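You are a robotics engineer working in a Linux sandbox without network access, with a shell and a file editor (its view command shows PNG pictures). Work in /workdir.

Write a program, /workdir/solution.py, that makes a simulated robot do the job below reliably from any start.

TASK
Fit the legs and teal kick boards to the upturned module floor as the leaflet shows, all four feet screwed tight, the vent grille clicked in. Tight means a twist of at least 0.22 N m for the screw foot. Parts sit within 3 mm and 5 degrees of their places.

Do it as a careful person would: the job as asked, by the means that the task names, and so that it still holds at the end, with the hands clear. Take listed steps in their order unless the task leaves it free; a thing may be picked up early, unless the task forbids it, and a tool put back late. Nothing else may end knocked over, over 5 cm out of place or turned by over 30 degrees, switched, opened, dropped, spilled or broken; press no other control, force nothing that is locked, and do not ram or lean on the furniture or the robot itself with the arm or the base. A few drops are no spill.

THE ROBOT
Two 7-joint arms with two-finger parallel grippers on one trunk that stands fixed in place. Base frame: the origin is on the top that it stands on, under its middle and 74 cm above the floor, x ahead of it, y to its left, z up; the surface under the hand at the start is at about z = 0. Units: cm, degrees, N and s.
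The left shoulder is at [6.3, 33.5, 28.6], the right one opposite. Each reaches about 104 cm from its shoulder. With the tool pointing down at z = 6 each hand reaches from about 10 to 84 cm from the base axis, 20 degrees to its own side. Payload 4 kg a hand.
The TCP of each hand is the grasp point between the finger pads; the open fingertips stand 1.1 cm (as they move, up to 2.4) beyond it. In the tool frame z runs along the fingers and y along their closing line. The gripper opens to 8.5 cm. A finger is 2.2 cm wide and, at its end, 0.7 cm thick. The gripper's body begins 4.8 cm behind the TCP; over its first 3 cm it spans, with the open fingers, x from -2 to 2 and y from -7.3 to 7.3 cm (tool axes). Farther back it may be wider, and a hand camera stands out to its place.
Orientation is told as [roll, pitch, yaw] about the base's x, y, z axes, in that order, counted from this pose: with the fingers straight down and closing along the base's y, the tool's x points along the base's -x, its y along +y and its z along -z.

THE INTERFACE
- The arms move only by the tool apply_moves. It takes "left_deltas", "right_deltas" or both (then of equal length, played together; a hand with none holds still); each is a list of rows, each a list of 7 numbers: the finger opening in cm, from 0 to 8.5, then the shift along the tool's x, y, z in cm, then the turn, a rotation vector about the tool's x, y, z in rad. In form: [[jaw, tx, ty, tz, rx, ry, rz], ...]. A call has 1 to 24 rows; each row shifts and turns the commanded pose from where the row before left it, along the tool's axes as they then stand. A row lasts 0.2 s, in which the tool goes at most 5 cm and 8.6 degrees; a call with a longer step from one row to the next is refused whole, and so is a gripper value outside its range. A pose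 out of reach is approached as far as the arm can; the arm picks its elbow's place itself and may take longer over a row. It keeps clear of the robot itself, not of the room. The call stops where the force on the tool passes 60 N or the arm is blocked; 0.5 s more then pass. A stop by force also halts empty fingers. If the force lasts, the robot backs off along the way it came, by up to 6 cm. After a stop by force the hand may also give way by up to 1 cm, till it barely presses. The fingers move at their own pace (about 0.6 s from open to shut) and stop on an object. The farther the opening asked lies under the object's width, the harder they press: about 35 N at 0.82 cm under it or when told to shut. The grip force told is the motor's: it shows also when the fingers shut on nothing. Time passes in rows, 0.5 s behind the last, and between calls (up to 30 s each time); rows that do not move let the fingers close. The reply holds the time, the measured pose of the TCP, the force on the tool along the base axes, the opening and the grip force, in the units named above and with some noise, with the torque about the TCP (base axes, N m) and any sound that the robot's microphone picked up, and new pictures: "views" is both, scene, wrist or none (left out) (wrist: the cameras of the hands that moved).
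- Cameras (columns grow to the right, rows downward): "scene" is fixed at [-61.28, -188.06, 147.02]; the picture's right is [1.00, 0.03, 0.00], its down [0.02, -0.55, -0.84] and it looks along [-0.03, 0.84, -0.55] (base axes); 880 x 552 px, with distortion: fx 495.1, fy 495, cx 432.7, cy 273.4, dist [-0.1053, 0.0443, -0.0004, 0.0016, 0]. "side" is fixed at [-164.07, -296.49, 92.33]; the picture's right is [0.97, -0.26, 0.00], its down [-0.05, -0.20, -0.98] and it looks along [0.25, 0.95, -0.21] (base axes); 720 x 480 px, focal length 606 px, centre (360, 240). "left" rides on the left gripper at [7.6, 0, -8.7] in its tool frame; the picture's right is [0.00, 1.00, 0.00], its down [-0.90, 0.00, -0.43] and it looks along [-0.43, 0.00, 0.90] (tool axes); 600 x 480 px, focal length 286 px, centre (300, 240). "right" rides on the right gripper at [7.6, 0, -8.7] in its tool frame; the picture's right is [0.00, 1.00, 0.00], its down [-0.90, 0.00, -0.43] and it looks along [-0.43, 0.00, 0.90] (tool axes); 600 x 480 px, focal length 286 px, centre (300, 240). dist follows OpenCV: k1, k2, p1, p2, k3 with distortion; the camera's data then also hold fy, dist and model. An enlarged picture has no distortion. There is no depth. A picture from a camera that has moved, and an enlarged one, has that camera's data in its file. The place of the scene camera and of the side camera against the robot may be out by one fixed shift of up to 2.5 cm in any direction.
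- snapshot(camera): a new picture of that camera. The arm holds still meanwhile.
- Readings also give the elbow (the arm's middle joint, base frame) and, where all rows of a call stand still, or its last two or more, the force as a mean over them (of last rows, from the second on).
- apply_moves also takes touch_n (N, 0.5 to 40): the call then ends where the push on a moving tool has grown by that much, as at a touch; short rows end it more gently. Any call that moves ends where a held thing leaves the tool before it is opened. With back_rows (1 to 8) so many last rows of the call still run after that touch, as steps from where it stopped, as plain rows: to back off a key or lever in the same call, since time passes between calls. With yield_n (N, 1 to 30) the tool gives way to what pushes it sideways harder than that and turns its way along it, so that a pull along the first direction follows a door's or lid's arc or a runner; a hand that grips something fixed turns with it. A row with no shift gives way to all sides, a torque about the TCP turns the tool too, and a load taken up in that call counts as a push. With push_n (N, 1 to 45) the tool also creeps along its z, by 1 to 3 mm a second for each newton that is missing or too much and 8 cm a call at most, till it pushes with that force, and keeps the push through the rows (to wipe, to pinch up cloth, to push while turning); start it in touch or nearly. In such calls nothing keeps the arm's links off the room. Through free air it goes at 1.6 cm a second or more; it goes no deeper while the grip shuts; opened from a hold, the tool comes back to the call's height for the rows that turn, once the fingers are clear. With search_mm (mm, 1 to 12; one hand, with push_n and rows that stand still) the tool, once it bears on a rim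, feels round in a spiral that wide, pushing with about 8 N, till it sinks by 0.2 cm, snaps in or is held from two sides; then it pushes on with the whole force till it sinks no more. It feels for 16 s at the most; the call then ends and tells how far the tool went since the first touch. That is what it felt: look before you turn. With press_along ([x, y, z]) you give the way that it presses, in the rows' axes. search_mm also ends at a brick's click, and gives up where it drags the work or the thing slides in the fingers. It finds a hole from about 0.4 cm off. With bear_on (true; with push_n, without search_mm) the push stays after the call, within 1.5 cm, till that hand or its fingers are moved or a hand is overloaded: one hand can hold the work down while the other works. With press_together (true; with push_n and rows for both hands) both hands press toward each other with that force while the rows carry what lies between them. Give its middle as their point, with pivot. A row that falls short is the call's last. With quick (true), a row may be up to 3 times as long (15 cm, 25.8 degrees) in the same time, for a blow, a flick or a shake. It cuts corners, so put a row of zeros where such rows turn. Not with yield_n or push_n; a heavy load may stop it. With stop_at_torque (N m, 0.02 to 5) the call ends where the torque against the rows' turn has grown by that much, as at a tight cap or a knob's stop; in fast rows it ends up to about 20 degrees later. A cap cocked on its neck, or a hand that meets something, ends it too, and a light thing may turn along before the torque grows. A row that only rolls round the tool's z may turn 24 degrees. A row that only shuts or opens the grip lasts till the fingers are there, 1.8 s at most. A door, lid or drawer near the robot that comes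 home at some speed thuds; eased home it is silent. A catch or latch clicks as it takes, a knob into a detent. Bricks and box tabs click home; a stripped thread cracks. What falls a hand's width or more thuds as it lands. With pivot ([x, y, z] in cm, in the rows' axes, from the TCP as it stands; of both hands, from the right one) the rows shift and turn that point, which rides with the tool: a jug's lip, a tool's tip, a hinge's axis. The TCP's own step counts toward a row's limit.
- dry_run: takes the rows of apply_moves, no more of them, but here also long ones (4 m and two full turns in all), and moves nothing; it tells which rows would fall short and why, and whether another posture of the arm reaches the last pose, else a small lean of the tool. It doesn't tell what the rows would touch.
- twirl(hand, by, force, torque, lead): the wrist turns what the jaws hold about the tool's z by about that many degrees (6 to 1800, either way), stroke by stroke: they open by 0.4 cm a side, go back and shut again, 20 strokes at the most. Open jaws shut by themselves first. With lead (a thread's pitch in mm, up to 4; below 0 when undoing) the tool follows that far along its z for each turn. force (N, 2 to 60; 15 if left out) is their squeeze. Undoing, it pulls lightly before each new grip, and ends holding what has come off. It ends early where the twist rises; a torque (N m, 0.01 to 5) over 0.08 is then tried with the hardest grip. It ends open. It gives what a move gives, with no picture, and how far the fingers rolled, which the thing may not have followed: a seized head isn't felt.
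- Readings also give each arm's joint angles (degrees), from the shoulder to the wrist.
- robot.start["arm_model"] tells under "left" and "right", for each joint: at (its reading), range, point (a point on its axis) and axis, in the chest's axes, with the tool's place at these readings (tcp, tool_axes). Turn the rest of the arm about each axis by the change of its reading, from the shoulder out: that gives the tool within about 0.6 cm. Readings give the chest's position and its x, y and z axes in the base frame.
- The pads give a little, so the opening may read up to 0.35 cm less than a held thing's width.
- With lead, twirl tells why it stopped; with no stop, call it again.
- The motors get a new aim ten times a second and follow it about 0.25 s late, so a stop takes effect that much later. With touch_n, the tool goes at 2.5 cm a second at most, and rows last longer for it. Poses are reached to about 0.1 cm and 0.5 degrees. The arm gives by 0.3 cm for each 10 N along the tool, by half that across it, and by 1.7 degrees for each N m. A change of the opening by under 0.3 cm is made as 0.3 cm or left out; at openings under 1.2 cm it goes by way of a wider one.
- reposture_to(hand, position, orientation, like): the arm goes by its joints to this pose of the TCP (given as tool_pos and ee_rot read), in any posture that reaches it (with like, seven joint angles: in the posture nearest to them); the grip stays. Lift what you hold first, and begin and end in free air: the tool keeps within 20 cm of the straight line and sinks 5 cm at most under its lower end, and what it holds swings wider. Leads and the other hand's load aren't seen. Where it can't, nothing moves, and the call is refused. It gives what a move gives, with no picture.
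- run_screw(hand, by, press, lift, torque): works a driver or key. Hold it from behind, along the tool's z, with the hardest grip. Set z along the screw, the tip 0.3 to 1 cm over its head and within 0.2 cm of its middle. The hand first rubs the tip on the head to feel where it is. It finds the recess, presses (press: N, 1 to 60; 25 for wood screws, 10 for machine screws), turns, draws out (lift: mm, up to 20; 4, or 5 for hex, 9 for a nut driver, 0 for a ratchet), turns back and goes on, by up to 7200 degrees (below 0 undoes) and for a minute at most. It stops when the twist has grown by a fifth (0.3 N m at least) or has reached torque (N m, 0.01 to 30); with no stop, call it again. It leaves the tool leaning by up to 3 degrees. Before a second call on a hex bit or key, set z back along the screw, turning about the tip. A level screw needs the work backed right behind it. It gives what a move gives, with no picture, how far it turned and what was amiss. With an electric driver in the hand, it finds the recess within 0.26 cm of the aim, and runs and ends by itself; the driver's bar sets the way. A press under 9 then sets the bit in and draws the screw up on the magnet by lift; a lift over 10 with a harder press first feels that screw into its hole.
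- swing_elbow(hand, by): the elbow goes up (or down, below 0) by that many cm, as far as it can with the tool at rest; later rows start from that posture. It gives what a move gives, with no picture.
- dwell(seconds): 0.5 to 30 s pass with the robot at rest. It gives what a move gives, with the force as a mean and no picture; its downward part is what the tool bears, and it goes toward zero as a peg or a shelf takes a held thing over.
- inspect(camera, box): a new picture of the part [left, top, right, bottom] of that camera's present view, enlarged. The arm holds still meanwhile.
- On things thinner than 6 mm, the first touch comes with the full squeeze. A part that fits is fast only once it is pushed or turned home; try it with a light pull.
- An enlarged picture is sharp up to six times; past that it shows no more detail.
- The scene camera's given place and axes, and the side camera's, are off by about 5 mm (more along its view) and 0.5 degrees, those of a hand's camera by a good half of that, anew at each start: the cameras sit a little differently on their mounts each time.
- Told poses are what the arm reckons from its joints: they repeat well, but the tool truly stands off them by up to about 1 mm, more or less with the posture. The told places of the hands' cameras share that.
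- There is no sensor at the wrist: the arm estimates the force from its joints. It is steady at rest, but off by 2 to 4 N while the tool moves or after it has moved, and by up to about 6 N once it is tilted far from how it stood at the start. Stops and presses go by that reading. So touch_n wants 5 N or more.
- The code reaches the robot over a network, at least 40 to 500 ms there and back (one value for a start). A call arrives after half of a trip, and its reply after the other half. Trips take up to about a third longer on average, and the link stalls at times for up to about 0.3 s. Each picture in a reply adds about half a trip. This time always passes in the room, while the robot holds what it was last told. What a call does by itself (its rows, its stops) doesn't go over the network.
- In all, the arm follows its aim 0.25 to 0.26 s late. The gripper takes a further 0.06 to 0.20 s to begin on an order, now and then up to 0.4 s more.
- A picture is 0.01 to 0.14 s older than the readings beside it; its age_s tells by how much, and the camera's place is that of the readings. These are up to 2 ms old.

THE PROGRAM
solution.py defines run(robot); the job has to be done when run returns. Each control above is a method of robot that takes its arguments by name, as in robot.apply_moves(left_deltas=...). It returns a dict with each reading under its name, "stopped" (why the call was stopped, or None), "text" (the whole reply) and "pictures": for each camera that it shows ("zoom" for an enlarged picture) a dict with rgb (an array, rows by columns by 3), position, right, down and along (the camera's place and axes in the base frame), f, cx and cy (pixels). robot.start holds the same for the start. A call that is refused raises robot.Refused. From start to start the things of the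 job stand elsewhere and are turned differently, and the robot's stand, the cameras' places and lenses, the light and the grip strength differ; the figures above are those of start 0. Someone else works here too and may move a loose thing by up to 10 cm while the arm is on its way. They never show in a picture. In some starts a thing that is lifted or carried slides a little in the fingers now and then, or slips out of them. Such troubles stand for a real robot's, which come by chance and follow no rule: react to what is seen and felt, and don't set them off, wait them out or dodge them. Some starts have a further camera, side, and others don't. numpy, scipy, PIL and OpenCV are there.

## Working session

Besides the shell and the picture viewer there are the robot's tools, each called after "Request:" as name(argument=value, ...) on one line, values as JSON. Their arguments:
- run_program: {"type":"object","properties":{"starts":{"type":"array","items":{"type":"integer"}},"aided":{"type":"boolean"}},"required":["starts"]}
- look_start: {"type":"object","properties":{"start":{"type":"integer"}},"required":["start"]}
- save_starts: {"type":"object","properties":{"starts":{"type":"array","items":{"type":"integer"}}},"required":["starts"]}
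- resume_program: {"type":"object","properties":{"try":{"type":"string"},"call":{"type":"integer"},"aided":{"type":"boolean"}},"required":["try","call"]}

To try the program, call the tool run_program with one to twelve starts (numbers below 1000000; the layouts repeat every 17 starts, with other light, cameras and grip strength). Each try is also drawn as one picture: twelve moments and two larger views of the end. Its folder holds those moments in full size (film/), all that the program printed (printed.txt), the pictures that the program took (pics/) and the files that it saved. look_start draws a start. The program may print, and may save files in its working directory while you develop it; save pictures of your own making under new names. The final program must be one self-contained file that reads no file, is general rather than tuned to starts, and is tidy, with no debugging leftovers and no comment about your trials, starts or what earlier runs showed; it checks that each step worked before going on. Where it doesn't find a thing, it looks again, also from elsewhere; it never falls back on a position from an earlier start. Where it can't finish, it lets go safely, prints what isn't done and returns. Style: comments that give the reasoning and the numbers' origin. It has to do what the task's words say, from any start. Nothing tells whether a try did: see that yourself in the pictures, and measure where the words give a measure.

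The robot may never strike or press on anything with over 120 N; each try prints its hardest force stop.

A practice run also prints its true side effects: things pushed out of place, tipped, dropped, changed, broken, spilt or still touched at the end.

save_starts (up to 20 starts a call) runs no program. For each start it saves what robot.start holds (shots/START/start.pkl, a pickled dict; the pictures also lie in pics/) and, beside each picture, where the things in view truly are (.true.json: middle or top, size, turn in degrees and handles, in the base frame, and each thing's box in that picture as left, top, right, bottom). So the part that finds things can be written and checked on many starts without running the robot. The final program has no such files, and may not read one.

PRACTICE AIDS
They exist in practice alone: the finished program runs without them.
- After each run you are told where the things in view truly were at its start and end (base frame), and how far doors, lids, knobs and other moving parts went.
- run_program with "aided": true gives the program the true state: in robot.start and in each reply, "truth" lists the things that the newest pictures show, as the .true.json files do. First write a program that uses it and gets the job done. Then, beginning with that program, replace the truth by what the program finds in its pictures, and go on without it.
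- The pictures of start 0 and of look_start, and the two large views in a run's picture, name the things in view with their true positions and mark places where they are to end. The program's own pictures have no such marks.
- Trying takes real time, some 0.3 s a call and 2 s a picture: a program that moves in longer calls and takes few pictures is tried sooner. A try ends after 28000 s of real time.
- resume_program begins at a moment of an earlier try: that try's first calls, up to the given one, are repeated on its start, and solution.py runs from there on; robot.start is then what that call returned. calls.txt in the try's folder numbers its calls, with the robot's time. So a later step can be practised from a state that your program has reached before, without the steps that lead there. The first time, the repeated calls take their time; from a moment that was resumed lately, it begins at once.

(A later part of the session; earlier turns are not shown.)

```bash
cd /workdir && ls && ls runs && cat dev/kin.py
```

```text
dev
pics
runs
shots
solution.py
start0
summ.py
002_start0
003_start0
004_start0
005_start15
006_start0
007_start0
008_start0
009_start0
010_start0
011_start0
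012_start0
013_start0
import numpy as np, cv2, pickle
from scipy.spatial.transform import Rotation as Rot
np.set_printoptions(precision=2,suppress=True,linewidth=160)
DOWN=np.diag([-1.,1,-1])
def rot(r=0,p=0,y=0): return Rot.from_euler('xyz',[r,p,y],degrees=True).as_matrix()@DOWN
def rpy(R): return Rot.from_matrix(R@DOWN).as_euler('xyz',degrees=True)
def turn(axis,a):
    x,y,z=axis;K=np.array([[0,-z,y],[z,0,-x],[-y,x,0]]);a=np.asarray(a,float)[...,None,None]
    return np.eye(3)+np.sin(a)*K+(1-np.cos(a))*(K@K)
def wrap(a): return (a+180)%360-180
Y,Z=(0,1,0),(0,0,1)
class Chain:
    def __init__(s,m,chest):
        s.at=np.array(m['at']);s.lo,s.hi=np.array(m['range']).T
        s.pt=np.array(m['point'])+chest;s.ax=np.array(m['axis']);s.ax/=np.linalg.norm(s.ax,axis=1)[:,None]
        s.tcp=np.array(m['tcp'])+chest;s.R=np.array(m['tool_axes']).T
        p,R,pt,ax=(a[0] for a in s.fk(np.zeros((1,7))))
        s.R0=R;s.sign=np.sign(ax.sum(1));s.sh=np.r_[pt[0,:2],pt[1,2]]
        s.l1,s.l2,s.l3=pt[3,2]-pt[1,2],pt[5,2]-pt[3,2],p[2]-pt[5,2]
    def fk(s,q):
        R=np.tile(np.eye(3),(len(q),1,1));t=np.zeros((len(q),3));P=[];A=[]
        for a,p,d in zip(s.ax,s.pt,np.radians(q-s.at).T):
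            P.append(R@p+t);A.append(R@a);R=R@turn(a,d);t=P[-1]-R@p
        return R@s.tcp+t,R@s.R,np.stack(P,1),np.stack(A,1)
    def ik(s,p,R,sw):
        w=p-s.l3*R[:,2]-s.sh;d=np.linalg.norm(w);u=w/d
        v=np.array(Z)-u[2]*u;v/=np.linalg.norm(v);sw=np.radians(sw)[:,None]
        ca=np.clip((s.l1**2+d*d-s.l2**2)/(2*s.l1*d),-1,.999)
        e1=ca*u+np.sqrt(1-ca*ca)*(np.cos(sw)*v+np.sin(sw)*np.cross(u,v));e2=w-s.l1*e1
        a1,a2=np.arctan2(e1[:,1],e1[:,0]),np.arccos(e1[:,2]);M=turn(Z,a1)@turn(Y,a2)
        e=np.einsum('nji,nj->ni',M,e2);a3,a4=np.arctan2(e[:,1],e[:,0]),np.arctan2(np.hypot(e[:,0],e[:,1]),e[:,2])
        W=(M@turn(Z,a3)@turn(Y,a4)).transpose(0,2,1)@R@s.R0.T
        q=np.degrees(np.c_[a1,a2,a3,a4,np.arctan2(W[:,1,2],W[:,0,2]),np.arccos(np.clip(W[:,2,2],-1,1)),np.arctan2(W[:,2,1],-W[:,2,0])])
        q=np.vstack([q,q*[1,-1,1,1,1,1,1]+[180,0,180,0,0,0,0]]);q=np.vstack([q,q*[1,1,1,1,1,-1,1]+[0,0,0,0,180,0,180]])
        q,ok=s.track(wrap(q*s.sign),p,R)
        return q,ok
    def track(s,q,p,R,n=5):
        for i in range(n+1):
            pp,RR,P,A=s.fk(q)
            e=np.c_[(p-pp)/30,.5*np.cross(RR,R,axis=-2).sum(-1)]
            if i==n: return q,np.abs(e).max(1)<.002
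            J=np.concatenate([np.cross(A,pp[:,None]-P)/30,A],2)
            q=q+np.clip(np.degrees(J@np.linalg.solve(J.transpose(0,2,1)@J+1e-4*np.eye(6),e[...,None]))[...,0],-20,20)
    def margin(s,q): return np.minimum(q-s.lo,s.hi-q)
SW=np.arange(-60,61,10.)
MODEL={'left': {'at': [29.98, 42.06, -12.68, 50.43, 8.49, 88.24, 140.21], 'range': [[-175.0, 175.0], [-126.0, 126.0], [-175.0, 175.0], [2.0, 145.0], [-175.0, 175.0], [-117.0, 117.0], [-175.0, 175.0]], 'point': [[6.0, 33.0, -12.83], [6.27, 33.47, 0.0], [18.79, 26.98, 15.62], [30.6, 19.45, 31.34], [46.22, 5.64, 30.79], [54.35, -1.14, 30.46], [54.35, -1.14, 13.72]], 'axis': [[0.0, 0.0, -1.0], [0.4997, 0.8662, 0.0], [0.5802, -0.3347, 0.7425], [0.6287, 0.7636, -0.1471], [0.7687, -0.6389, -0.0308], [0.6392, 0.769, 0.0005], [0.0003, 0.0004, -1.0]], 'slides': [False, False, False, False, False, False, False], 'tcp': [54.35, -1.14, -0.49], 'tool_axes': [[-1.0, -0.001, -0.0003], [-0.001, 1.0, 0.0004], [0.0003, 0.0004, -1.0]]}, 'right': {'at': [9.03, 12.91, 40.9, 96.85, -8.76, 73.5, -146.36], 'range': [[-175.0, 175.0], [-126.0, 126.0], [-175.0, 175.0], [2.0, 145.0], [-175.0, 175.0], [-117.0, 117.0], [-175.0, 175.0]], 'point': [[6.0, -33.0, -12.83], [6.08, -33.53, 0.0], [10.83, -33.42, 20.51], [15.8, -32.14, 40.92], [32.76, -42.68, 34.91], [41.22, -48.3, 31.9], [41.23, -48.29, 15.16]], 'axis': [[0.0, 0.0, 1.0], [-0.1569, 0.9876, 0.0], [-0.2207, -0.0351, -0.9747], [0.5117, 0.8466, -0.1463], [-0.7981, 0.5314, 0.2839], [0.5541, 0.8324, -0.0004], [0.0001, 0.0003, 1.0]], 'slides': [False, False, False, False, False, False, False], 'tcp': [41.23, -48.29, 0.95], 'tool_axes': [[-1.0, 0.0002, 0.0001], [0.0002, 1.0, -0.0003], [-0.0001, -0.0003, -1.0]]}}
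class Arm:
    def __init__(s,robot,name):
        s.r=robot; s.n=name; s.last=robot.start; s.jaw=min(8.5,robot.start[name+'_grip_width']) if robot.start[name+'_grip_force']<5 else 0
        s.c=Chain(robot.start.get('arm_model',MODEL)[name],np.array(robot.start['chest position']));s.k=0
    @property
    def p(s): return np.array(s.last[s.n+'_tool_pos'])
    @property
    def R(s): return rot(*s.last[s.n+'_ee_rot'])
    @property
    def q(s): return np.array(s.last[s.n+'_joint angles'])
    def jump(s,p,R):
        p=np.array(p,float);q,ok=s.c.ik(p,R,SW);m=s.c.margin(q)
        cost=(np.tile(SW,4)/30)**2+(np.maximum(0,20-m)**2).sum(1)/50+np.abs(q-s.q).sum(1)/200+1e3*(~ok|(m.min(1)<1))
        for i in np.argsort(cost)[:4]:
            if cost[i]>1e3: break
            pp=s.c.fk(s.q+np.linspace(0,1,20)[:,None]*(q[i]-s.q))[0];d=(p-s.p)/np.linalg.norm(p-s.p+1e-6)
            info='dev %.1f sink %.1f'%(np.linalg.norm(np.cross(pp-s.p,d),axis=1).max(),min(p[2],s.p[2])-pp[:,2].min())
            try:
                s.last=s.r.reposture_to(hand=s.n,position=p.tolist(),orientation=rpy(R).tolist(),like=q[i].tolist())
                print('jump',info,'dq',np.abs(s.q-q[i]).max().round(1),s.last['stopped']);return True
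            except s.r.Refused as e: print('refused',info,e)
        print('no jump',p);return False
    def rows(s,p,R,jaw,step=4.5,deg=8):
        p0,R0_=s.p,s.R
        rv=Rot.from_matrix(R0_.T@R).as_rotvec()
        n=int(max(1,np.ceil(np.linalg.norm(p-p0)/step),np.ceil(np.degrees(np.linalg.norm(rv))/deg)))
        out=[];Rc=R0_
        for i in range(n):
            out.append([jaw,*(Rc.T@(p-p0)/n),*(rv/n)])
            Rc=Rc@Rot.from_rotvec(rv/n).as_matrix()
        return [[float(v) for v in r] for r in out]
    def go(s,p=None,R=None,jaw=None,step=4.5,deg=8,**kw):
        p=s.p if p is None else np.array(p,float); R=s.R if R is None else R
        if jaw is not None: s.jaw=jaw
        rows=s.rows(p,R,s.jaw,step,deg)
        for i in range(0,len(rows),24):
            s.do(rows[i:i+24],**kw)
            if s.last['stopped']: break
        return s.last
    def do(s,rows,**kw):
        s.last=s.r.apply_moves(**{s.n+'_deltas':rows},**kw);return s.last
    def grip(s,w): s.jaw=w; s.do([[w,0,0,0,0,0,0]]*2)
    def show(s,tag=''):
        l=s.last;n=s.n
        extra={k:v for k,v in l.items() if not k.startswith(('left','right','chest','stopped')) and k not in('text','time','truth','pictures','stopped')}
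        print(tag,n[0],l['time'],l[n+'_tool_pos'],l[n+'_ee_rot'],'F',l[n+'_force'],'M',l[n+'_moment'],'w',l[n+'_grip_width'],l[n+'_grip_force'],'q4,7',s.q[[3,6]],(l['stopped'] or '')[:70],extra or '')
    def snap(s,tag=''):
        s.do([[s.jaw,0,0,0,0,0,0]],views='wrist');s.k+=1
        d=dict(s.last['pictures'][s.n]);d.update(tp=s.p,tR=s.R,hand=s.n,w=s.last[s.n+'_grip_width'],truth=s.last.get('truth'))
        pickle.dump(d,open(f'v_{s.n}_{s.k:02d}{tag}.pkl','wb'));return d
def truth(r,name,near=None):
    t=[o for o in r['truth'] if o['name'].endswith(name)]
    return t if near is None else min(t,key=lambda o:np.hypot(*(np.array(o['centre'][:2])-near)))
```

```bash
cd /workdir && cat dev/meas.py && cat summ.py && cat dev/pm.py dev/mont.py && ls dev
```

```text
# offline: measure shape parameters by edge fitting over many views
import numpy as np, cv2, json, glob, sys
from scipy.spatial.transform import Rotation as Rot
from scipy.optimize import least_squares
from scipy.ndimage import map_coordinates
np.set_printoptions(precision=3,suppress=True,linewidth=160)
def load(f,hand=None):
    c=json.load(open(f[:-4]+'.json')); im=cv2.imread(f)[...,::-1].astype(np.float32)
    R=np.array([c['right'],c['down'],c['along']]); u,_,vt=np.linalg.svd(R)
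    return dict(im=cv2.GaussianBlur(im,(0,0),0.7),p=np.array(c['position']),R=u@vt,f=c['f'],c=np.array([c['cx'],c['cy']]),hand=hand or f.split('_')[-1][:-4],name=f)
def campose(v,cal):
    return v['p']+v['R'].T@cal[3:],Rot.from_rotvec(cal[:3]/20).as_matrix()@v['R']
def proj(v,cal,P):
    p,R=campose(v,cal); q=(P-p)@R.T
    return q[:,:2]/np.maximum(q[:,2:],.1)*v['f']+v['c']-PIX
PIX=0.5
def line(a,b,n):
    a=np.array(a,float);b=np.array(b,float);s=(np.arange(n)+.5)/n
    return a+s[:,None]*(b-a),np.tile((b-a)/np.linalg.norm(b-a),(n,1))
def circ(x,y,z,r,n):
    a=np.arange(n)*2*np.pi/n
    return np.c_[x+r*np.cos(a),y+r*np.sin(a),z+0*a],np.c_[-np.sin(a),np.cos(a),0*a]
def sil(x,y,r,z0,z1,e,n):
    d=e[:2]-[x,y];D=np.hypot(*d);a=np.arctan2(d[1],d[0]);b=np.arccos(min(r/D,1))
    return [line([x+r*np.cos(t),y+r*np.sin(t),z0],[x+r*np.cos(t),y+r*np.sin(t),z1],n) for t in(a-b,a+b)]
def rect(x0,x1,y0,y1,z,nx,ny): return [line([x0,y,z],[x1,y,z],nx) for y in(y0,y1)]+[line([x,y0,z],[x,y1,z],ny) for x in(x0,x1)]
def hit(P,e,solids,eps=.04):
    D=e-P;D=np.where(abs(D)<1e-9,1e-9,D);h=np.zeros(len(P),bool)
    for s in solids:
        if len(s)==2:
            a=(np.array(s[0])+eps-P)/D;b=(np.array(s[1])-eps-P)/D
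            h|=np.maximum(np.minimum(a,b).max(1),0)<np.minimum(np.maximum(a,b).min(1),1)
        else:
            x,y,z0,z1,ro,ri=s
            a=(z0+eps-P[:,2])/D[:,2];b=(z1-eps-P[:,2])/D[:,2]
            t0=np.maximum(np.minimum(a,b),0);t1=np.minimum(np.maximum(a,b),1)
            Q=P[:,:2]-[x,y];d=D[:,:2]
            tm=np.clip(-(Q*d).sum(1)/(d*d).sum(1),t0,np.maximum(t0,t1))
            r=lambda t:np.hypot(*(Q+t[:,None]*d).T)
            h|=(t0<t1)&(r(tm)<ro-eps)&(np.maximum(r(t0),r(t1))>ri+eps*(ri>0))
    return h
FM=np.zeros((480,600),np.uint8)
cv2.fillPoly(FM,[np.array([[0,365],[90,350],[165,275],[212,275],[212,425],[388,425],[388,275],[435,275],[510,350],[600,365],[600,480],[0,480]])],1)
def fit(views,parts,par,free,ranges=(8,5,3,2,2),draw=None,mask=True):
    # parts: list of (model fn(par,eye)->(edges,solids), pose fn(par)->(R,t))
    def cal(par,h): return np.array([par.get(f'{h}{i}',0.) for i in range(6)])
    def samples(par,v):
        e,_=campose(v,cal(par,v['hand']));Ps=[];Ts=[];S=[]
        for m,ps in parts:
            R,t=ps(par);ed,so=m(par,R.T@(e-t))
            Ps+= [p@R.T+t for p,_ in ed];Ts+=[q@R.T for _,q in ed];S.append((R,t,so))
        return np.vstack(Ps),np.vstack(Ts),S,e
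    for rg in ranges:
        M=[]
        for v in views:
            P,T,S,e=samples(par,v);c=cal(par,v['hand'])
            u=proj(v,c,P);t=proj(v,c,P+.01*T)-u;ln=np.linalg.norm(t,axis=1);t/=ln[:,None]+1e-9;n=np.c_[-t[:,1],t[:,0]]
            ok=(u>6).all(1)&(u<[594,474]).all(1)&((P-e)@v['R'][2]>2)
            if mask and v['f']<300: ok&=FM[np.clip(u[:,1],0,479).astype(int),np.clip(u[:,0],0,599).astype(int)]==0
            for R,tt,so in S: ok&=~hit((P-tt)@R,R.T@(e-tt),so)
            i=np.flatnonzero(ok);k=np.arange(-rg-1,rg+1.01,.5)*max(1,v['f']/600)
            g=u[i,None,None]+k[None,:,None,None]*n[i,None,None]+np.array([-1.5,0,1.5])[None,None,:,None]*t[i,None,None]
            pr=np.stack([map_coordinates(v['im'][...,ch],[g[...,1],g[...,0]],order=1,mode='nearest').mean(2) for ch in range(3)],-1)
            gr=np.linalg.norm(pr[:,2:]-pr[:,:-2],axis=2);kk=k[1:-1]
            pk=(gr[:,1:-1]>=gr[:,2:])&(gr[:,1:-1]>gr[:,:-2])
            sc=gr[:,1:-1]*pk*np.exp(-.5*(kk[1:-1]/kk.max())**2);j=sc.argmax(1)+1;ar=np.arange(len(i))
            a,b,cc=gr[ar,j-1],gr[ar,j],gr[ar,j+1]
            off=kk[j]+(k[1]-k[0])*.5*(a-cc)/np.minimum(a-2*b+cc,-1e-6)
            good=(sc.max(1,initial=0)>4)
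            M.append((i[good],n[i[good]],(u[i]+off[:,None]*n[i])[good],np.minimum(b[good]/15,1)))
        def res(x):
            q=dict(par);q.update(zip(free,x));o=[]
            for v,(i,n,m,w) in zip(views,M):
                o.append(((proj(v,cal(q,v['hand']),samples(q,v)[0][i])-m)*n).sum(1)*w)
            return np.concatenate(o+[.3*(x-x0)])
        x0=np.array([par.get(k,0.) for k in free])
        r=least_squares(res,x0,loss='cauchy',f_scale=max(.4,rg/5),max_nfev=5);par.update(zip(free,r.x))
    print('n',len(r.fun),'mad',np.median(abs(r.fun)).round(3),{k:round(float(par[k]),3) for k in free})
    if draw:
        for v,(i,n,m,w) in zip(views,M):
            im=cv2.resize(v['im'][...,::-1].astype(np.uint8),None,fx=2,fy=2,interpolation=cv2.INTER_CUBIC)
            u=proj(v,cal(par,v['hand']),samples(par,v)[0][i]);d=((u-m)*n).sum(1)
            for a,dd in zip(u,d): cv2.circle(im,tuple(((a+.5)*2-.5).round().astype(int).tolist()),1,(0,255,0) if abs(dd)<.7 else (0,0,255),-1)
            cv2.imwrite(f"{draw}_{v['name'].split('/')[-1]}",im)
    return par
def floor(p,e):
    ed=rect(-p['fx'],p['fx'],-p['fy'],p['fy'],p['ft'],30,40);so=[([-p['fx'],-p['fy'],0],[p['fx'],p['fy'],p['ft']])]
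    for x in(p['sx0'],p['sx1']):
        for y in(-p['sy'],p['sy']):
            ed+=sil(x,y,p['sr'],2.2,6.2,e,8)+sil(x,y,p['sr2'],6.7,8.2,e,5)+[circ(x,y,p['st'],p['sr3'],8)];so.append((x,y,0,p['st'],p['sr'],0))
    return ed,so
def leg(p,e):
    return [circ(0,0,p['lh'],p['lr'],24),circ(0,0,p['lh'],p['lb'],12),circ(0,0,p['lf'],p['lR'],30),circ(0,0,0,p['lR'],30)]+sil(0,0,p['lr'],1,5.4,e,8),[(0,0,0,p['lf'],p['lR'],0),(0,0,0,p['lh'],p['lr'],0)]
def board(L,k):
    def m(p,e):
        h=p[k+'L']/2;t=p['bt'];H=p['bh'];ed=[];so=[]
        if k=='s': ed+=rect(-h,h,-t/2,t/2,H,20,3);so.append(([-h,-t/2,0],[h,t/2,H]))
        else:
            n=p['nw']/2;z=p['nz']
            ed+=rect(-h,-n,-t/2,t/2,H,12,3)+rect(n,h,-t/2,t/2,H,12,3)+rect(-n,n,-t/2,t/2,z,12,3)
            ed+=[line([x,y,z],[x,y,H],5) for x in(-n,n) for y in(-t/2,t/2)]
            so+=[([-h,-t/2,0],[h,t/2,z]),([-h,-t/2,0],[-n,t/2,H]),([n,-t/2,0],[h,t/2,H])]
        ed+=[line([x,y,0],[x,y,H],8) for x in(-h,h) for y in(-t/2,t/2)]+rect(-h,h,-t/2,t/2,0,20,2)
        for x in(p[k+'x0'],p[k+'x1']):
            for z in(p[k+'z0'],p[k+'z1']): ed+=[circ(x,p[k+'y'],z,p['ro'],24),circ(x,p[k+'y'],z,p['ri'],24)]
            so+=[(x,p[k+'y'],p[k+'z0'],p[k+'z1'],p['ro'],p['ri']),([x-.6,0,p[k+'z0']],[x+.6,p[k+'y']-p['ri'],p[k+'z1']+.1])]
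        return ed,so
    return m
def at(n): return lambda p:(Rot.from_euler('z',p.get(n+'a',0),degrees=True).as_matrix(),np.array([p[n+'X'],p[n+'Y'],p.get(n+'Z',0)]))
if __name__=='__main__':
    d='runs/006_start0/pics/'
    views=[load(f) for f in sorted(glob.glob(d+'0[1-4]*_right.png'))]+[load(f) for f in [d+'048_left.png',d+'050_left.png',d+'064_left.png']+['runs/002_start0/pics/009_left.png']+['runs/003_start0/pics/%s.png'%s for s in('009_left','013_left','015_left','018_right','022_right')]]+[load('runs/003_start0/pics/010_zoom.png','left')]
    par=dict(fx=10,fy=14,ft=1.6,sx0=-6,sx1=6,sy=10,sr=.4,sr2=.4,sr3=.35,st=8.5,FX=32.5,FY=-5,lh=5.6,lr=1.3,lb=.5,lf=.5,lR=2.1,AX=32.2,AY=-26.2,BX=14.7,BY=-36,
      sL=17,lL=28,bt=1.2,bh=5.8,nw=10,nz=2.4,ro=1.7,ri=1.4,sx0_=0,S1X=34.5,S1Y=15.5,S1Z=.5,S2X=34.5,S2Y=24.5,S2Z=.5,LX=35.5,LY=33.5,LZ=.5)
    cams=[f'{h}{i}' for h in('left','right') for i in range(6)]
    parts=[(floor,at('F')),(leg,at('A')),(leg,at('B'))]
    par=fit(views,parts,par,cams,(10,6))
    par=fit(views,parts,par,cams+'ft sx0 sx1 sy sr sr2 sr3 st FX FY Fa lh lr lb lf lR AX AY BX BY fx fy'.split(),(6,4,3,2,2),'pics/f')
    json.dump(par,open('dev/par.json','w'))
import pickle,json
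for s in range(17):
    d=pickle.load(open(f'shots/{s}/start.pkl','rb'))
    print('---',s,d['left_tool_pos'],d['right_tool_pos'], d['pictures']['scene']['position'].round(), list(d['pictures']))
    seen={}
    for c in d['pictures']:
        t=json.load(open(f'shots/{s}/pics/000_{c}.true.json'))
        for o in t['things']:
            seen[(o['name'],tuple(o['centre']))]=o
    by={}
    for k in sorted(seen):
        o=seen[k]
        n=o['name']
        if n in('plinth leg','screw foot'):
            by.setdefault(n,[]).append(f"({o['centre'][0]},{o['centre'][1]}{'' if o['tilt']==0 else ' T%s'%o['tilt']})")
        else: by.setdefault(n,[]).append(f"({o['centre'][0]},{o['centre'][1]},{o['centre'][2]} y{o['yaw']:.0f} t{o['tilt']})")
    print('  '+'; '.join(f"{n.split()[0] if 'kick' in n else n.split()[-1]} "+''.join(v) for n,v in by.items()))
import sys,pickle,cv2,numpy as np
out,cols,sc=sys.argv[1],int(sys.argv[2]),float(sys.argv[3]);fs=sys.argv[4:]
ims=[]
for f in fs:
    i=cv2.resize(pickle.load(open(f,'rb'))['rgb'][...,::-1].copy(),None,fx=sc,fy=sc,interpolation=cv2.INTER_AREA);cv2.putText(i,f.split('/')[-1][:-4],(3,13),0,.45,(0,255,255),1);ims.append(i)
while len(ims)%cols: ims.append(ims[0]*0)
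cv2.imwrite(out,np.vstack([np.hstack(ims[i:i+cols]) for i in range(0,len(ims),cols)]))
import sys,cv2,numpy as np
out=sys.argv[1]; cols=int(sys.argv[2]); fs=sys.argv[3:]
flip=False; sc=1
while fs[0].startswith('-'):
    a=fs.pop(0)
    if a=='-r': flip=True
    else: sc=float(a[1:])
ims=[cv2.imread(f) for f in fs]
if flip: ims=[i[::-1,::-1] for i in ims]
if sc!=1: ims=[cv2.resize(i,None,fx=sc,fy=sc,interpolation=cv2.INTER_AREA) for i in ims]
h=max(i.shape[0] for i in ims); w=max(i.shape[1] for i in ims)
rows=(len(ims)+cols-1)//cols
M=np.zeros((rows*h,cols*w,3),np.uint8)
for k,i in enumerate(ims):
    M[k//cols*h:k//cols*h+i.shape[0],k%cols*w:k%cols*w+i.shape[1]]=i
    cv2.putText(M,fs[k].split('/')[-1][:-4],(k%cols*w+3,k//cols*h+13),0,0.45,(0,255,255),1)
cv2.imwrite(out,M)
base.py
kin.py
kin0.py
meas.py
meas2.py
meas3.py
mont.py
par.json
par2.json
pm.py
```

```bash
cd /workdir && python summ.py; cat dev/par2.json; ls runs/010_start0 | head -50; ls runs/009_start0
```

```text
--- 0 [54.34, -1.17, 28.1] [41.22, -48.31, 29.53] [ -61. -188.  147.] ['scene', 'right', 'left', 'side']
  long (35.5,35.8,3.4 y0 t0); floor (32.5,-5.0,4.3 y-90 t0); leaflet (61.9,-8.2,13.3 y-90 t0); leg (14.7,-45.3)(14.7,-36.0)(32.2,-26.2)(57.4,-43.3); foot (23.7,-40.9)(35.3,-37.6)(47.3,-10.5); short (34.5,18.0,3.4 y0 t0)(34.5,27.0,3.4 y0 t0); grille (44.4,-33.1,0.9 y115 t90)
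--- 1 [56.13, 39.42, 26.44] [45.17, -8.49, 34.05] [ 45. -62. 140.] ['scene', 'right', 'left', 'side']
  long (35.9,63.8,2.9 y-167 t0); floor (32.5,15.0,4.3 y-90 t0); leaflet (62.4,9.3,13.3 y-90 t0); leg (25.5,-6.4)(29.5,-18.8)(32.0,-27.2)(40.7,-3.8); foot (10.6,-19.5)(13.4,-6.3)(23.6,-34.9)(47.2,-21.2); short (34.5,38.0,3.4 y0 t0)(34.5,47.0,3.4 y0 t0); grille (40.4,-18.1,2.0 y-82 t0)
--- 2 [42.51, 33.92, 31.27] [45.61, -5.88, 28.21] [ -63. -218.  114.] ['scene', 'right', 'left', 'side']
  long (35.5,65.8,3.4 y0 t0); floor (32.5,25.0,4.3 y-90 t0); leaflet (62.4,21.0,13.3 y-90 t0); leg (26.8,2.4)(29.5,-15.1)(41.7,1.7)(53.1,-17.7); foot (10.4,-8.8)(11.5,13.4)(47.7,23.7)(49.0,2.0); short (34.5,48.0,3.4 y0 t0)(34.5,57.0,3.4 y0 t0); grille (47.9,-9.3,0.9 y8 t90)
--- 3 [45.2, 8.66, 28.83] [50.75, -42.83, 30.63] [-130.  168.  121.] ['scene', 'right', 'left', 'side']
  long (35.5,35.8,3.4 y0 t0); floor (32.5,-5.0,4.3 y-90 t0); leaflet (59.3,-9.3,13.3 y-91 t0); leg (4.7,-19.6)(14.0,-24.7)(35.2,-23.8); foot (33.0,-38.3)(44.8,-30.9)(50.1,-47.8); short (34.5,18.0,3.4 y0 t0)(34.5,27.0,3.4 y0 t0); grille (32.9,-51.2,0.9 y25 t90)
--- 4 [58.22, 4.94, 24.56] [52.19, -49.82, 27.65] [-194. -289.   78.] ['scene', 'right', 'left', 'side']
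  long (42.9,42.1,2.9 y-22 t0); floor (32.5,-5.0,4.3 y-90 t0); leaflet (62.7,-12.4,13.3 y-90 t0); leg (19.3,-41.2)(21.0,-49.5)(26.5,-32.9)(36.4,-24.2); foot (13.6,-13.7)(37.5,-35.0)(44.3,-27.6)(46.5,-8.1); short (34.5,18.0,3.4 y0 t0)(34.5,27.0,3.4 y0 t0); grille (33.0,-46.8,0.9 y140 t90)
--- 5 [37.49, -3.02, 25.67] [42.45, -46.71, 28.38] [ -75. -147.  150.] ['scene', 'right', 'left', 'side']
  long (27.9,36.4,2.9 y177 t0); floor (32.5,-5.0,4.3 y-90 t0); leaflet (62.5,-9.2,13.3 y-91 t0); leg (17.3,-39.5)(34.8,-50.6)(39.0,-39.1)(43.4,-30.3); foot (12.3,-3.4)(36.8,-23.0)(47.2,-16.1)(53.3,-49.4); short (34.5,18.0,3.4 y0 t0)(34.5,27.0,3.4 y0 t0); grille (6.1,-20.4,0.9 y59 t90)
--- 6 [37.59, 2.09, 26.72] [42.04, -34.47, 26.12] [-115. -143.  142.] ['scene', 'right', 'left', 'side']
  long (34.5,45.8,2.9 y-6 t0); floor (32.5,-5.0,4.3 y-90 t0); leaflet (60.7,0.1,13.3 y-88 t0); leg (17.2,-14.2)(30.7,-28.2)(37.6,-45.7)(46.2,-18.7); foot (23.3,-31.1)(25.3,-43.3)(43.8,-34.7); short (34.5,18.0,3.4 y0 t0)(47.3,31.5,2.9 y-23 t0); grille (40.6,-25.7,0.9 y25 t90)
--- 7 [45.84, 42.78, 30.11] [37.58, -1.88, 27.02] [-150. -201.  156.] ['scene', 'right', 'left', 'side']
  long (35.5,55.8,3.4 y0 t0); floor (32.5,15.0,4.3 y-90 t0); leaflet (62.4,11.0,13.3 y-90 t0); leg (7.2,-11.7)(17.4,-32.1)(38.1,-15.0)(53.0,-18.6); foot (16.4,-6.3)(18.6,4.2)(36.5,-27.5); short (34.5,38.0,3.4 y0 t0)(34.5,47.0,3.4 y0 t0); grille (46.5,-6.7,0.9 y86 t90)
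--- 8 [54.33, 2.37, 28.76] [51.71, -48.29, 26.28] [ -41. -176.   90.] ['scene', 'right', 'left', 'side']
  long (41.9,31.8,2.9 y175 t0); floor (32.5,-10.0,4.3 y-90 t0); leaflet (60.2,-9.6,13.3 y-90 t0); leg (18.3,-43.7)(26.1,-45.6)(31.0,-31.6)(36.9,-45.7); foot (23.4,-56.7)(42.5,-30.3)(43.6,-40.1)(53.1,-38.0); short (34.5,13.0,3.4 y0 t0)(34.5,22.0,3.4 y0 t0); grille (17.5,-35.1,0.9 y1 t90)
--- 9 [37.4, -4.09, 27.07] [39.95, -48.28, 29.23] [ -31. -176.   64.] ['scene', 'right', 'left', 'side']
  long (41.8,38.1,2.9 y-173 t0); floor (32.5,-5.0,4.3 y-90 t0); leaflet (62.4,-9.0,13.3 y-90 t0); leg (17.2,-20.7)(27.9,-52.0)(45.2,-52.2)(46.0,-30.6); foot (19.1,-38.2)(30.7,-29.5)(44.0,-23.6)(47.8,-13.3); short (34.5,18.0,3.4 y0 t0)(34.5,27.0,3.4 y0 t0); grille (44.1,-42.6,2.0 y-114 t0)
--- 10 [45.35, -7.62, 34.97] [45.99, -59.22, 30.98] [ -74. -184.  155.] ['scene', 'right', 'left', 'side']
  long (35.5,35.8,3.4 y0 t0); floor (32.5,-5.0,4.3 y-90 t0); leaflet (62.4,-9.0,13.3 y-90 t0); leg (2.8,-20.5)(21.6,-42.3)(45.9,-43.7)(46.6,-27.8); foot (25.9,-29.5)(37.6,-54.6)(46.7,2.2)(47.2,-16.4); short (34.5,18.0,3.4 y0 t0)(34.5,27.0,3.4 y0 t0); grille (38.5,-35.2,0.9 y80 t90)
--- 11 [45.32, 8.17, 33.43] [49.73, -47.87, 30.74] [-159. -200.  101.] ['scene', 'right', 'left', 'side']
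  long (41.6,36.5,2.9 y-174 t0); floor (32.5,-5.0,4.3 y-90 t0); leaflet (60.1,-2.7,13.3 y-92 t0); leg (16.1,-34.0)(30.5,-28.4)(37.7,-32.7)(58.0,-37.9); foot (15.3,-19.9)(35.7,-41.8)(47.1,-52.4)(48.2,-43.3); short (34.5,18.0,3.4 y0 t0)(34.5,27.0,3.4 y0 t0); grille (22.6,-40.5,0.9 y179 t90)
--- 12 [53.76, -7.93, 29.97] [47.8, -45.65, 30.12] [ -53. -147.  152.] ['scene', 'right', 'left', 'side']
  long (22.6,45.2,2.9 y-12 t0); floor (32.5,-5.0,4.3 y-90 t0); leaflet (58.0,-3.6,13.3 y-95 t0); leg (15.7,-35.5)(20.3,-26.4)(33.1,-56.9)(60.7,-33.0); foot (23.9,-39.4)(25.7,-47.5)(33.3,-33.1)(41.1,-28.0); short (34.5,18.0,3.4 y0 t0)(34.5,27.0,3.4 y0 t0); grille (45.6,-43.0,0.9 y-16 t90)
--- 13 [42.3, 45.84, 32.09] [45.16, 8.75, 28.0] [-211.  144.  125.] ['scene', 'right', 'left', 'side']
  long (35.5,65.8,3.4 y0 t0); floor (32.5,25.0,4.3 y-90 t0); leaflet (61.9,21.8,13.3 y-88 t0); leg (14.7,-21.0)(23.1,4.7)(39.4,0.8)(54.3,-5.1); foot (8.6,10.4)(13.9,18.5)(24.9,-4.0)(45.0,-8.9); short (34.5,48.0,3.4 y0 t0)(34.5,57.0,3.4 y0 t0); grille (46.7,-19.2,0.9 y-116 t90)
--- 14 [37.6, -1.64, 27.39] [44.37, -44.27, 25.88] [-131. -247.  104.] ['scene', 'right', 'left', 'side']
  long (35.5,35.8,3.4 y0 t0); floor (32.5,-5.0,4.3 y-90 t0); leaflet (62.4,-9.0,13.3 y-90 t0); leg (8.0,-13.1)(15.9,-27.2)(36.8,-27.5)(39.9,-36.1); foot (18.7,-41.2)(28.3,-29.8)(28.7,-40.0)(44.6,-23.7); short (34.5,18.0,3.4 y0 t0)(34.5,27.0,3.4 y0 t0); grille (33.7,-52.7,0.9 y-156 t90)
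--- 15 [53.55, -8.94, 25.22] [20.79, -78.15, 25.42] [ -89. -332.   78.] ['scene', 'right', 'left', 'side']
  long (43.2,15.3,2.9 y177 t0); floor (32.5,-25.0,4.3 y-90 t0); leaflet (62.4,-29.0,13.3 y-90 t0); leg (31.9,-54.2)(35.9,-70.7)(36.5,-45.3)(43.7,-54.6); foot (21.6,-53.1)(23.6,-62.0)(36.2,-61.7)(47.7,-37.6); short (21.2,-0.4,2.9 y-112 t0)(43.8,0.9,2.9 y-96 t0); grille (6.8,-54.9,0.9 y84 t90)
--- 16 [43.84, 13.85, 26.19] [47.85, -25.76, 25.33] [-128. -248.   88.] ['scene', 'right', 'left', 'side']
  long (31.8,47.1,2.9 y-24 t0); floor (32.5,-5.0,4.3 y-90 t0); leaflet (62.4,-9.0,13.3 y-90 t0); leg (11.3,-13.2)(20.1,-32.0)(25.0,-24.5)(49.0,-42.4); foot (23.1,-43.8)(32.7,-39.2)(47.4,-10.8)(47.4,2.4); short (34.5,18.0,3.4 y0 t0)(34.5,27.0,3.4 y0 t0); grille (40.8,-37.1,0.9 y71 t90)
{"fx": 9.986234600038042, "fy": 13.989216047187254, "ft": 1.6863144416102975, "sx0": -5.790020913116213, "sx1": 5.814121307820006, "sy": 9.498932356032643, "sr": 0.38504474928827054, "sr2": 0.35, "sr3": 0.2867349888998108, "st": 8.462512440348613, "FX": 32.516378635396414, "FY": -5.036460786123867, "lh": 5.523679848406696, "lr": 1.27808847251221, "lb": 0.4451345324988868, "lf": 0.4, "lR": 2.110304799436252, "AX": 32.192937583047105, "AY": -26.215685370918706, "BX": 14.8009586940752, "BY": -36.07826223751988, "sL": 17, "lL": 28, "bt": 1.2, "bh": 5.8, "nw": 10, "nz": 2.4, "ro": 1.7, "ri": 1.4, "sx0_": 0, "S1X": 34.5, "S1Y": 15.5, "S1Z": 0.5, "S2X": 34.5, "S2Y": 24.5, "S2Z": 0.5, "LX": 35.5, "LY": 33.5, "LZ": 0.5, "left0": 0.01639918115422738, "left1": -0.0012346322511368867, "left2": -0.122568065440737, "left3": -0.12930226530318992, "left4": -0.08181781636667738, "left5": -0.167981681161712, "right0": 0.1215684965121222, "right1": 0.18822022215066458, "right2": -0.06370829261162055, "right3": 0.2618240196185498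, "right4": -0.10750813935566747, "right5": 0.1972943263958207, "Fa": -0.08284179372005372}calls.txt
film
film.png
pics
printed.txt
solution.py
v_left_01look.pkl
v_left_02pre.pkl
v_left_03hover.pkl
v_left_04over.pkl
v_left_05after.pkl
v_left_06look.pkl
v_left_07pre.pkl
v_left_08hover.pkl
v_left_09over.pkl
v_left_10after.pkl
v_left_11look.pkl
v_left_12pre.pkl
v_left_13hover.pkl
v_left_14over.pkl
v_left_15after.pkl
v_right_01pre.pkl
v_right_02hover.pkl
v_right_03after.pkl
v_right_04pre.pkl
v_right_05hover.pkl
v_right_06after.pkl
v_right_07pre.pkl
v_right_08hover.pkl
v_right_09after.pkl
v_right_10pre.pkl
v_right_11hover.pkl
v_right_12after.pkl
calls.txt
film
film.png
pics
printed.txt
solution.py
v_left_01.pkl
v_left_02.pkl
v_left_03.pkl
v_right_01.pkl
v_right_02.pkl
v_right_03.pkl
v_right_04.pkl
```

View /workdir/start0/pics/000_left.png

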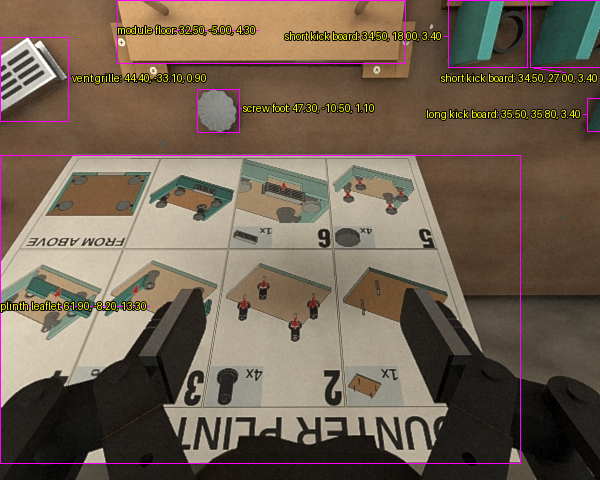

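View /workdir/start0/pics/000_right.png

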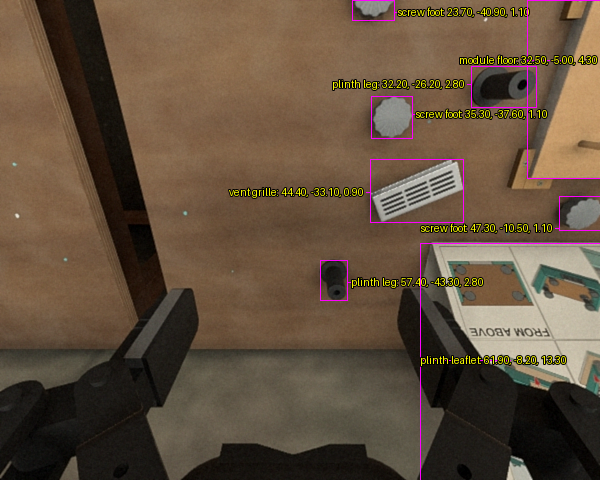

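```bash
cd /workdir && tail -5 runs/010_start0/calls.txt | cut -c1-250; sed -n '/^def run/,$p' runs/009_start0/solution.py; python dev/pm.py pics/m.png 3 0.8 runs/009_start0/v_left_0[123].pkl runs/009_start0/v_right_0[123].pkl
```

```text
139 272.9 s apply_moves
140 274.4 s apply_moves
141 275.6 s apply_moves
142 276.7 s apply_moves
143 279.2 s apply_moves
def run(robot):
    L=Arm(robot,'left');Rr=Arm(robot,'right')
    L.jump([34,30,26],rot(0,0,90))
    g=truth(robot.start,'grille')[0];c=np.array(g['centre'])
    A=Rr;R=rot(0,0,114.6)
    p=c+R[:,0]*3.2;p[2]=2.5
    A.jump(p+[0,0,10],R);A.go(p+[0,0,4],R,jaw=5.5);A.go(p,R,touch_n=10);A.show('down');A.snap();A.grip(0);A.show('grip')
    A.go(p+[0,0,14],R);A.snap();A.show('up');print(truth(A.last,'grille'))
    A.jump([30,-12,28],rot(0,-90,90));A.snap();print(truth(A.last,'grille'))
    for p,o in [([30,0,24],(0,-80,-90)),([30,-4,18],(0,-100,-90))]:
        if L.jump(p,rot(*o)): L.snap();robot.inspect(camera='left',box=[200,160,400,320])
    L.jump([34,5,28],rot(0,-80,-90))
    if A.jump([30,-12,28],rot(90,0,0)):
        A.snap();print(truth(A.last,'grille'))
        for p,o in [([30,0,24],(0,-80,-90)),([30,-4,15],(0,-120,-90)),([30,-4,36],(0,-30,-90))]:
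            if L.jump(p,rot(*o)): L.snap();robot.inspect(camera='left',box=[200,160,400,320])
```

View /workdir/pics/m.png

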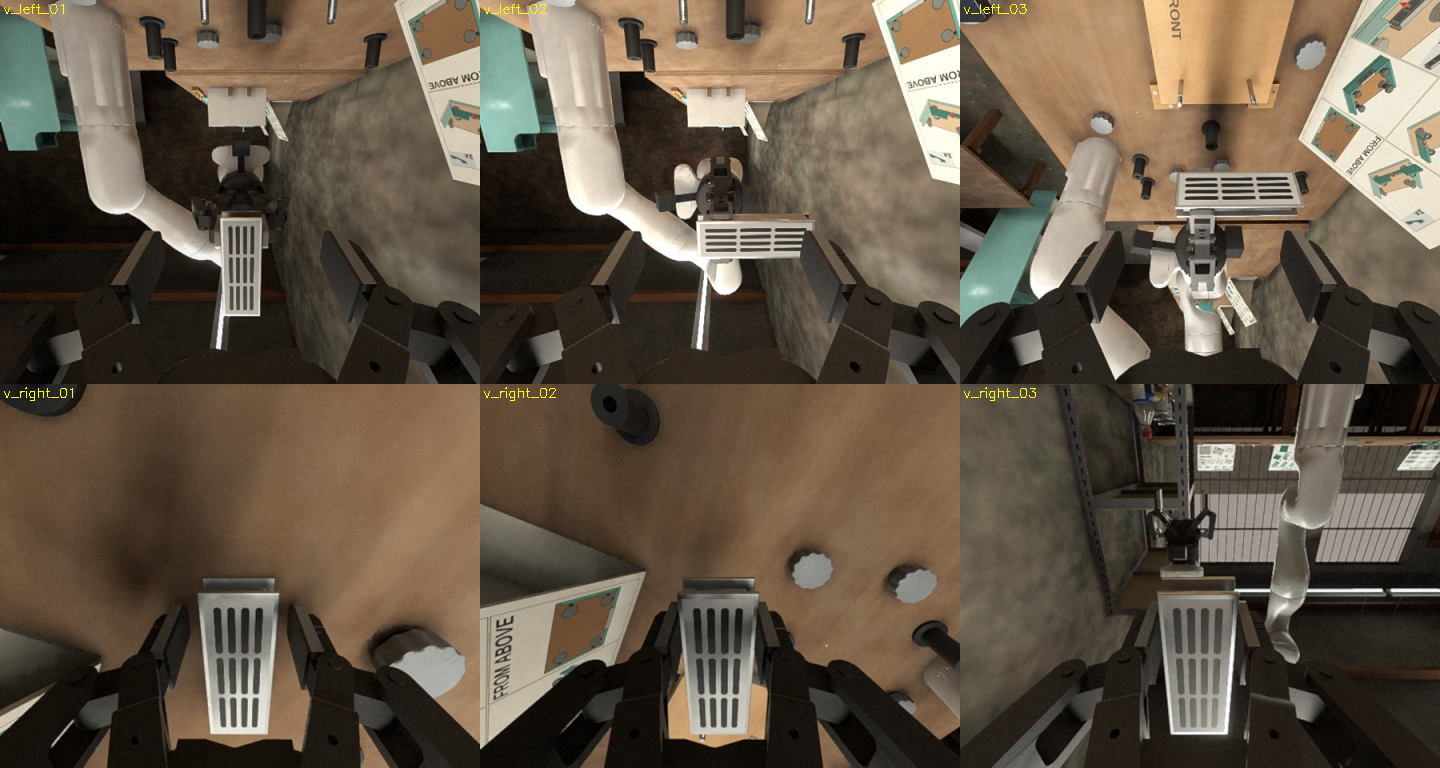

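```bash
cd /workdir && ls runs/009_start0/pics/*.png runs/007_start0/*.pkl | xargs -n1 basename | tr '\n' ' '; python dev/mont.py pics/m.png 3 -0.6 runs/009_start0/pics/*zoom.png; python dev/pm.py pics/m2.png 4 0.6 runs/007_start0/v_right*.pkl
```

```text
v_left_01.pkl v_left_02.pkl v_left_03.pkl v_left_04.pkl v_left_05.pkl v_left_06.pkl v_left_07.pkl v_left_08.pkl v_left_09.pkl v_left_10.pkl v_left_11.pkl v_left_12.pkl v_left_13w.pkl v_left_14w.pkl v_left_15w.pkl v_left_16w.pkl v_left_17w.pkl v_left_18w.pkl v_left_19w.pkl v_left_20w.pkl v_left_21w.pkl v_right_01.pkl v_right_02.pkl v_right_03.pkl v_right_04.pkl v_right_05.pkl v_right_06.pkl v_right_07.pkl v_right_08.pkl v_right_09.pkl v_right_10g.pkl v_right_11g.pkl v_right_12g.pkl 000_left.png 000_right.png 000_scene.png 000_side.png 006_right.png 010_right.png 013_right.png 016_left.png 017_zoom.png 026_right.png 028_left.png 030_zoom.png 037_left.png 038_zoom.png 
```

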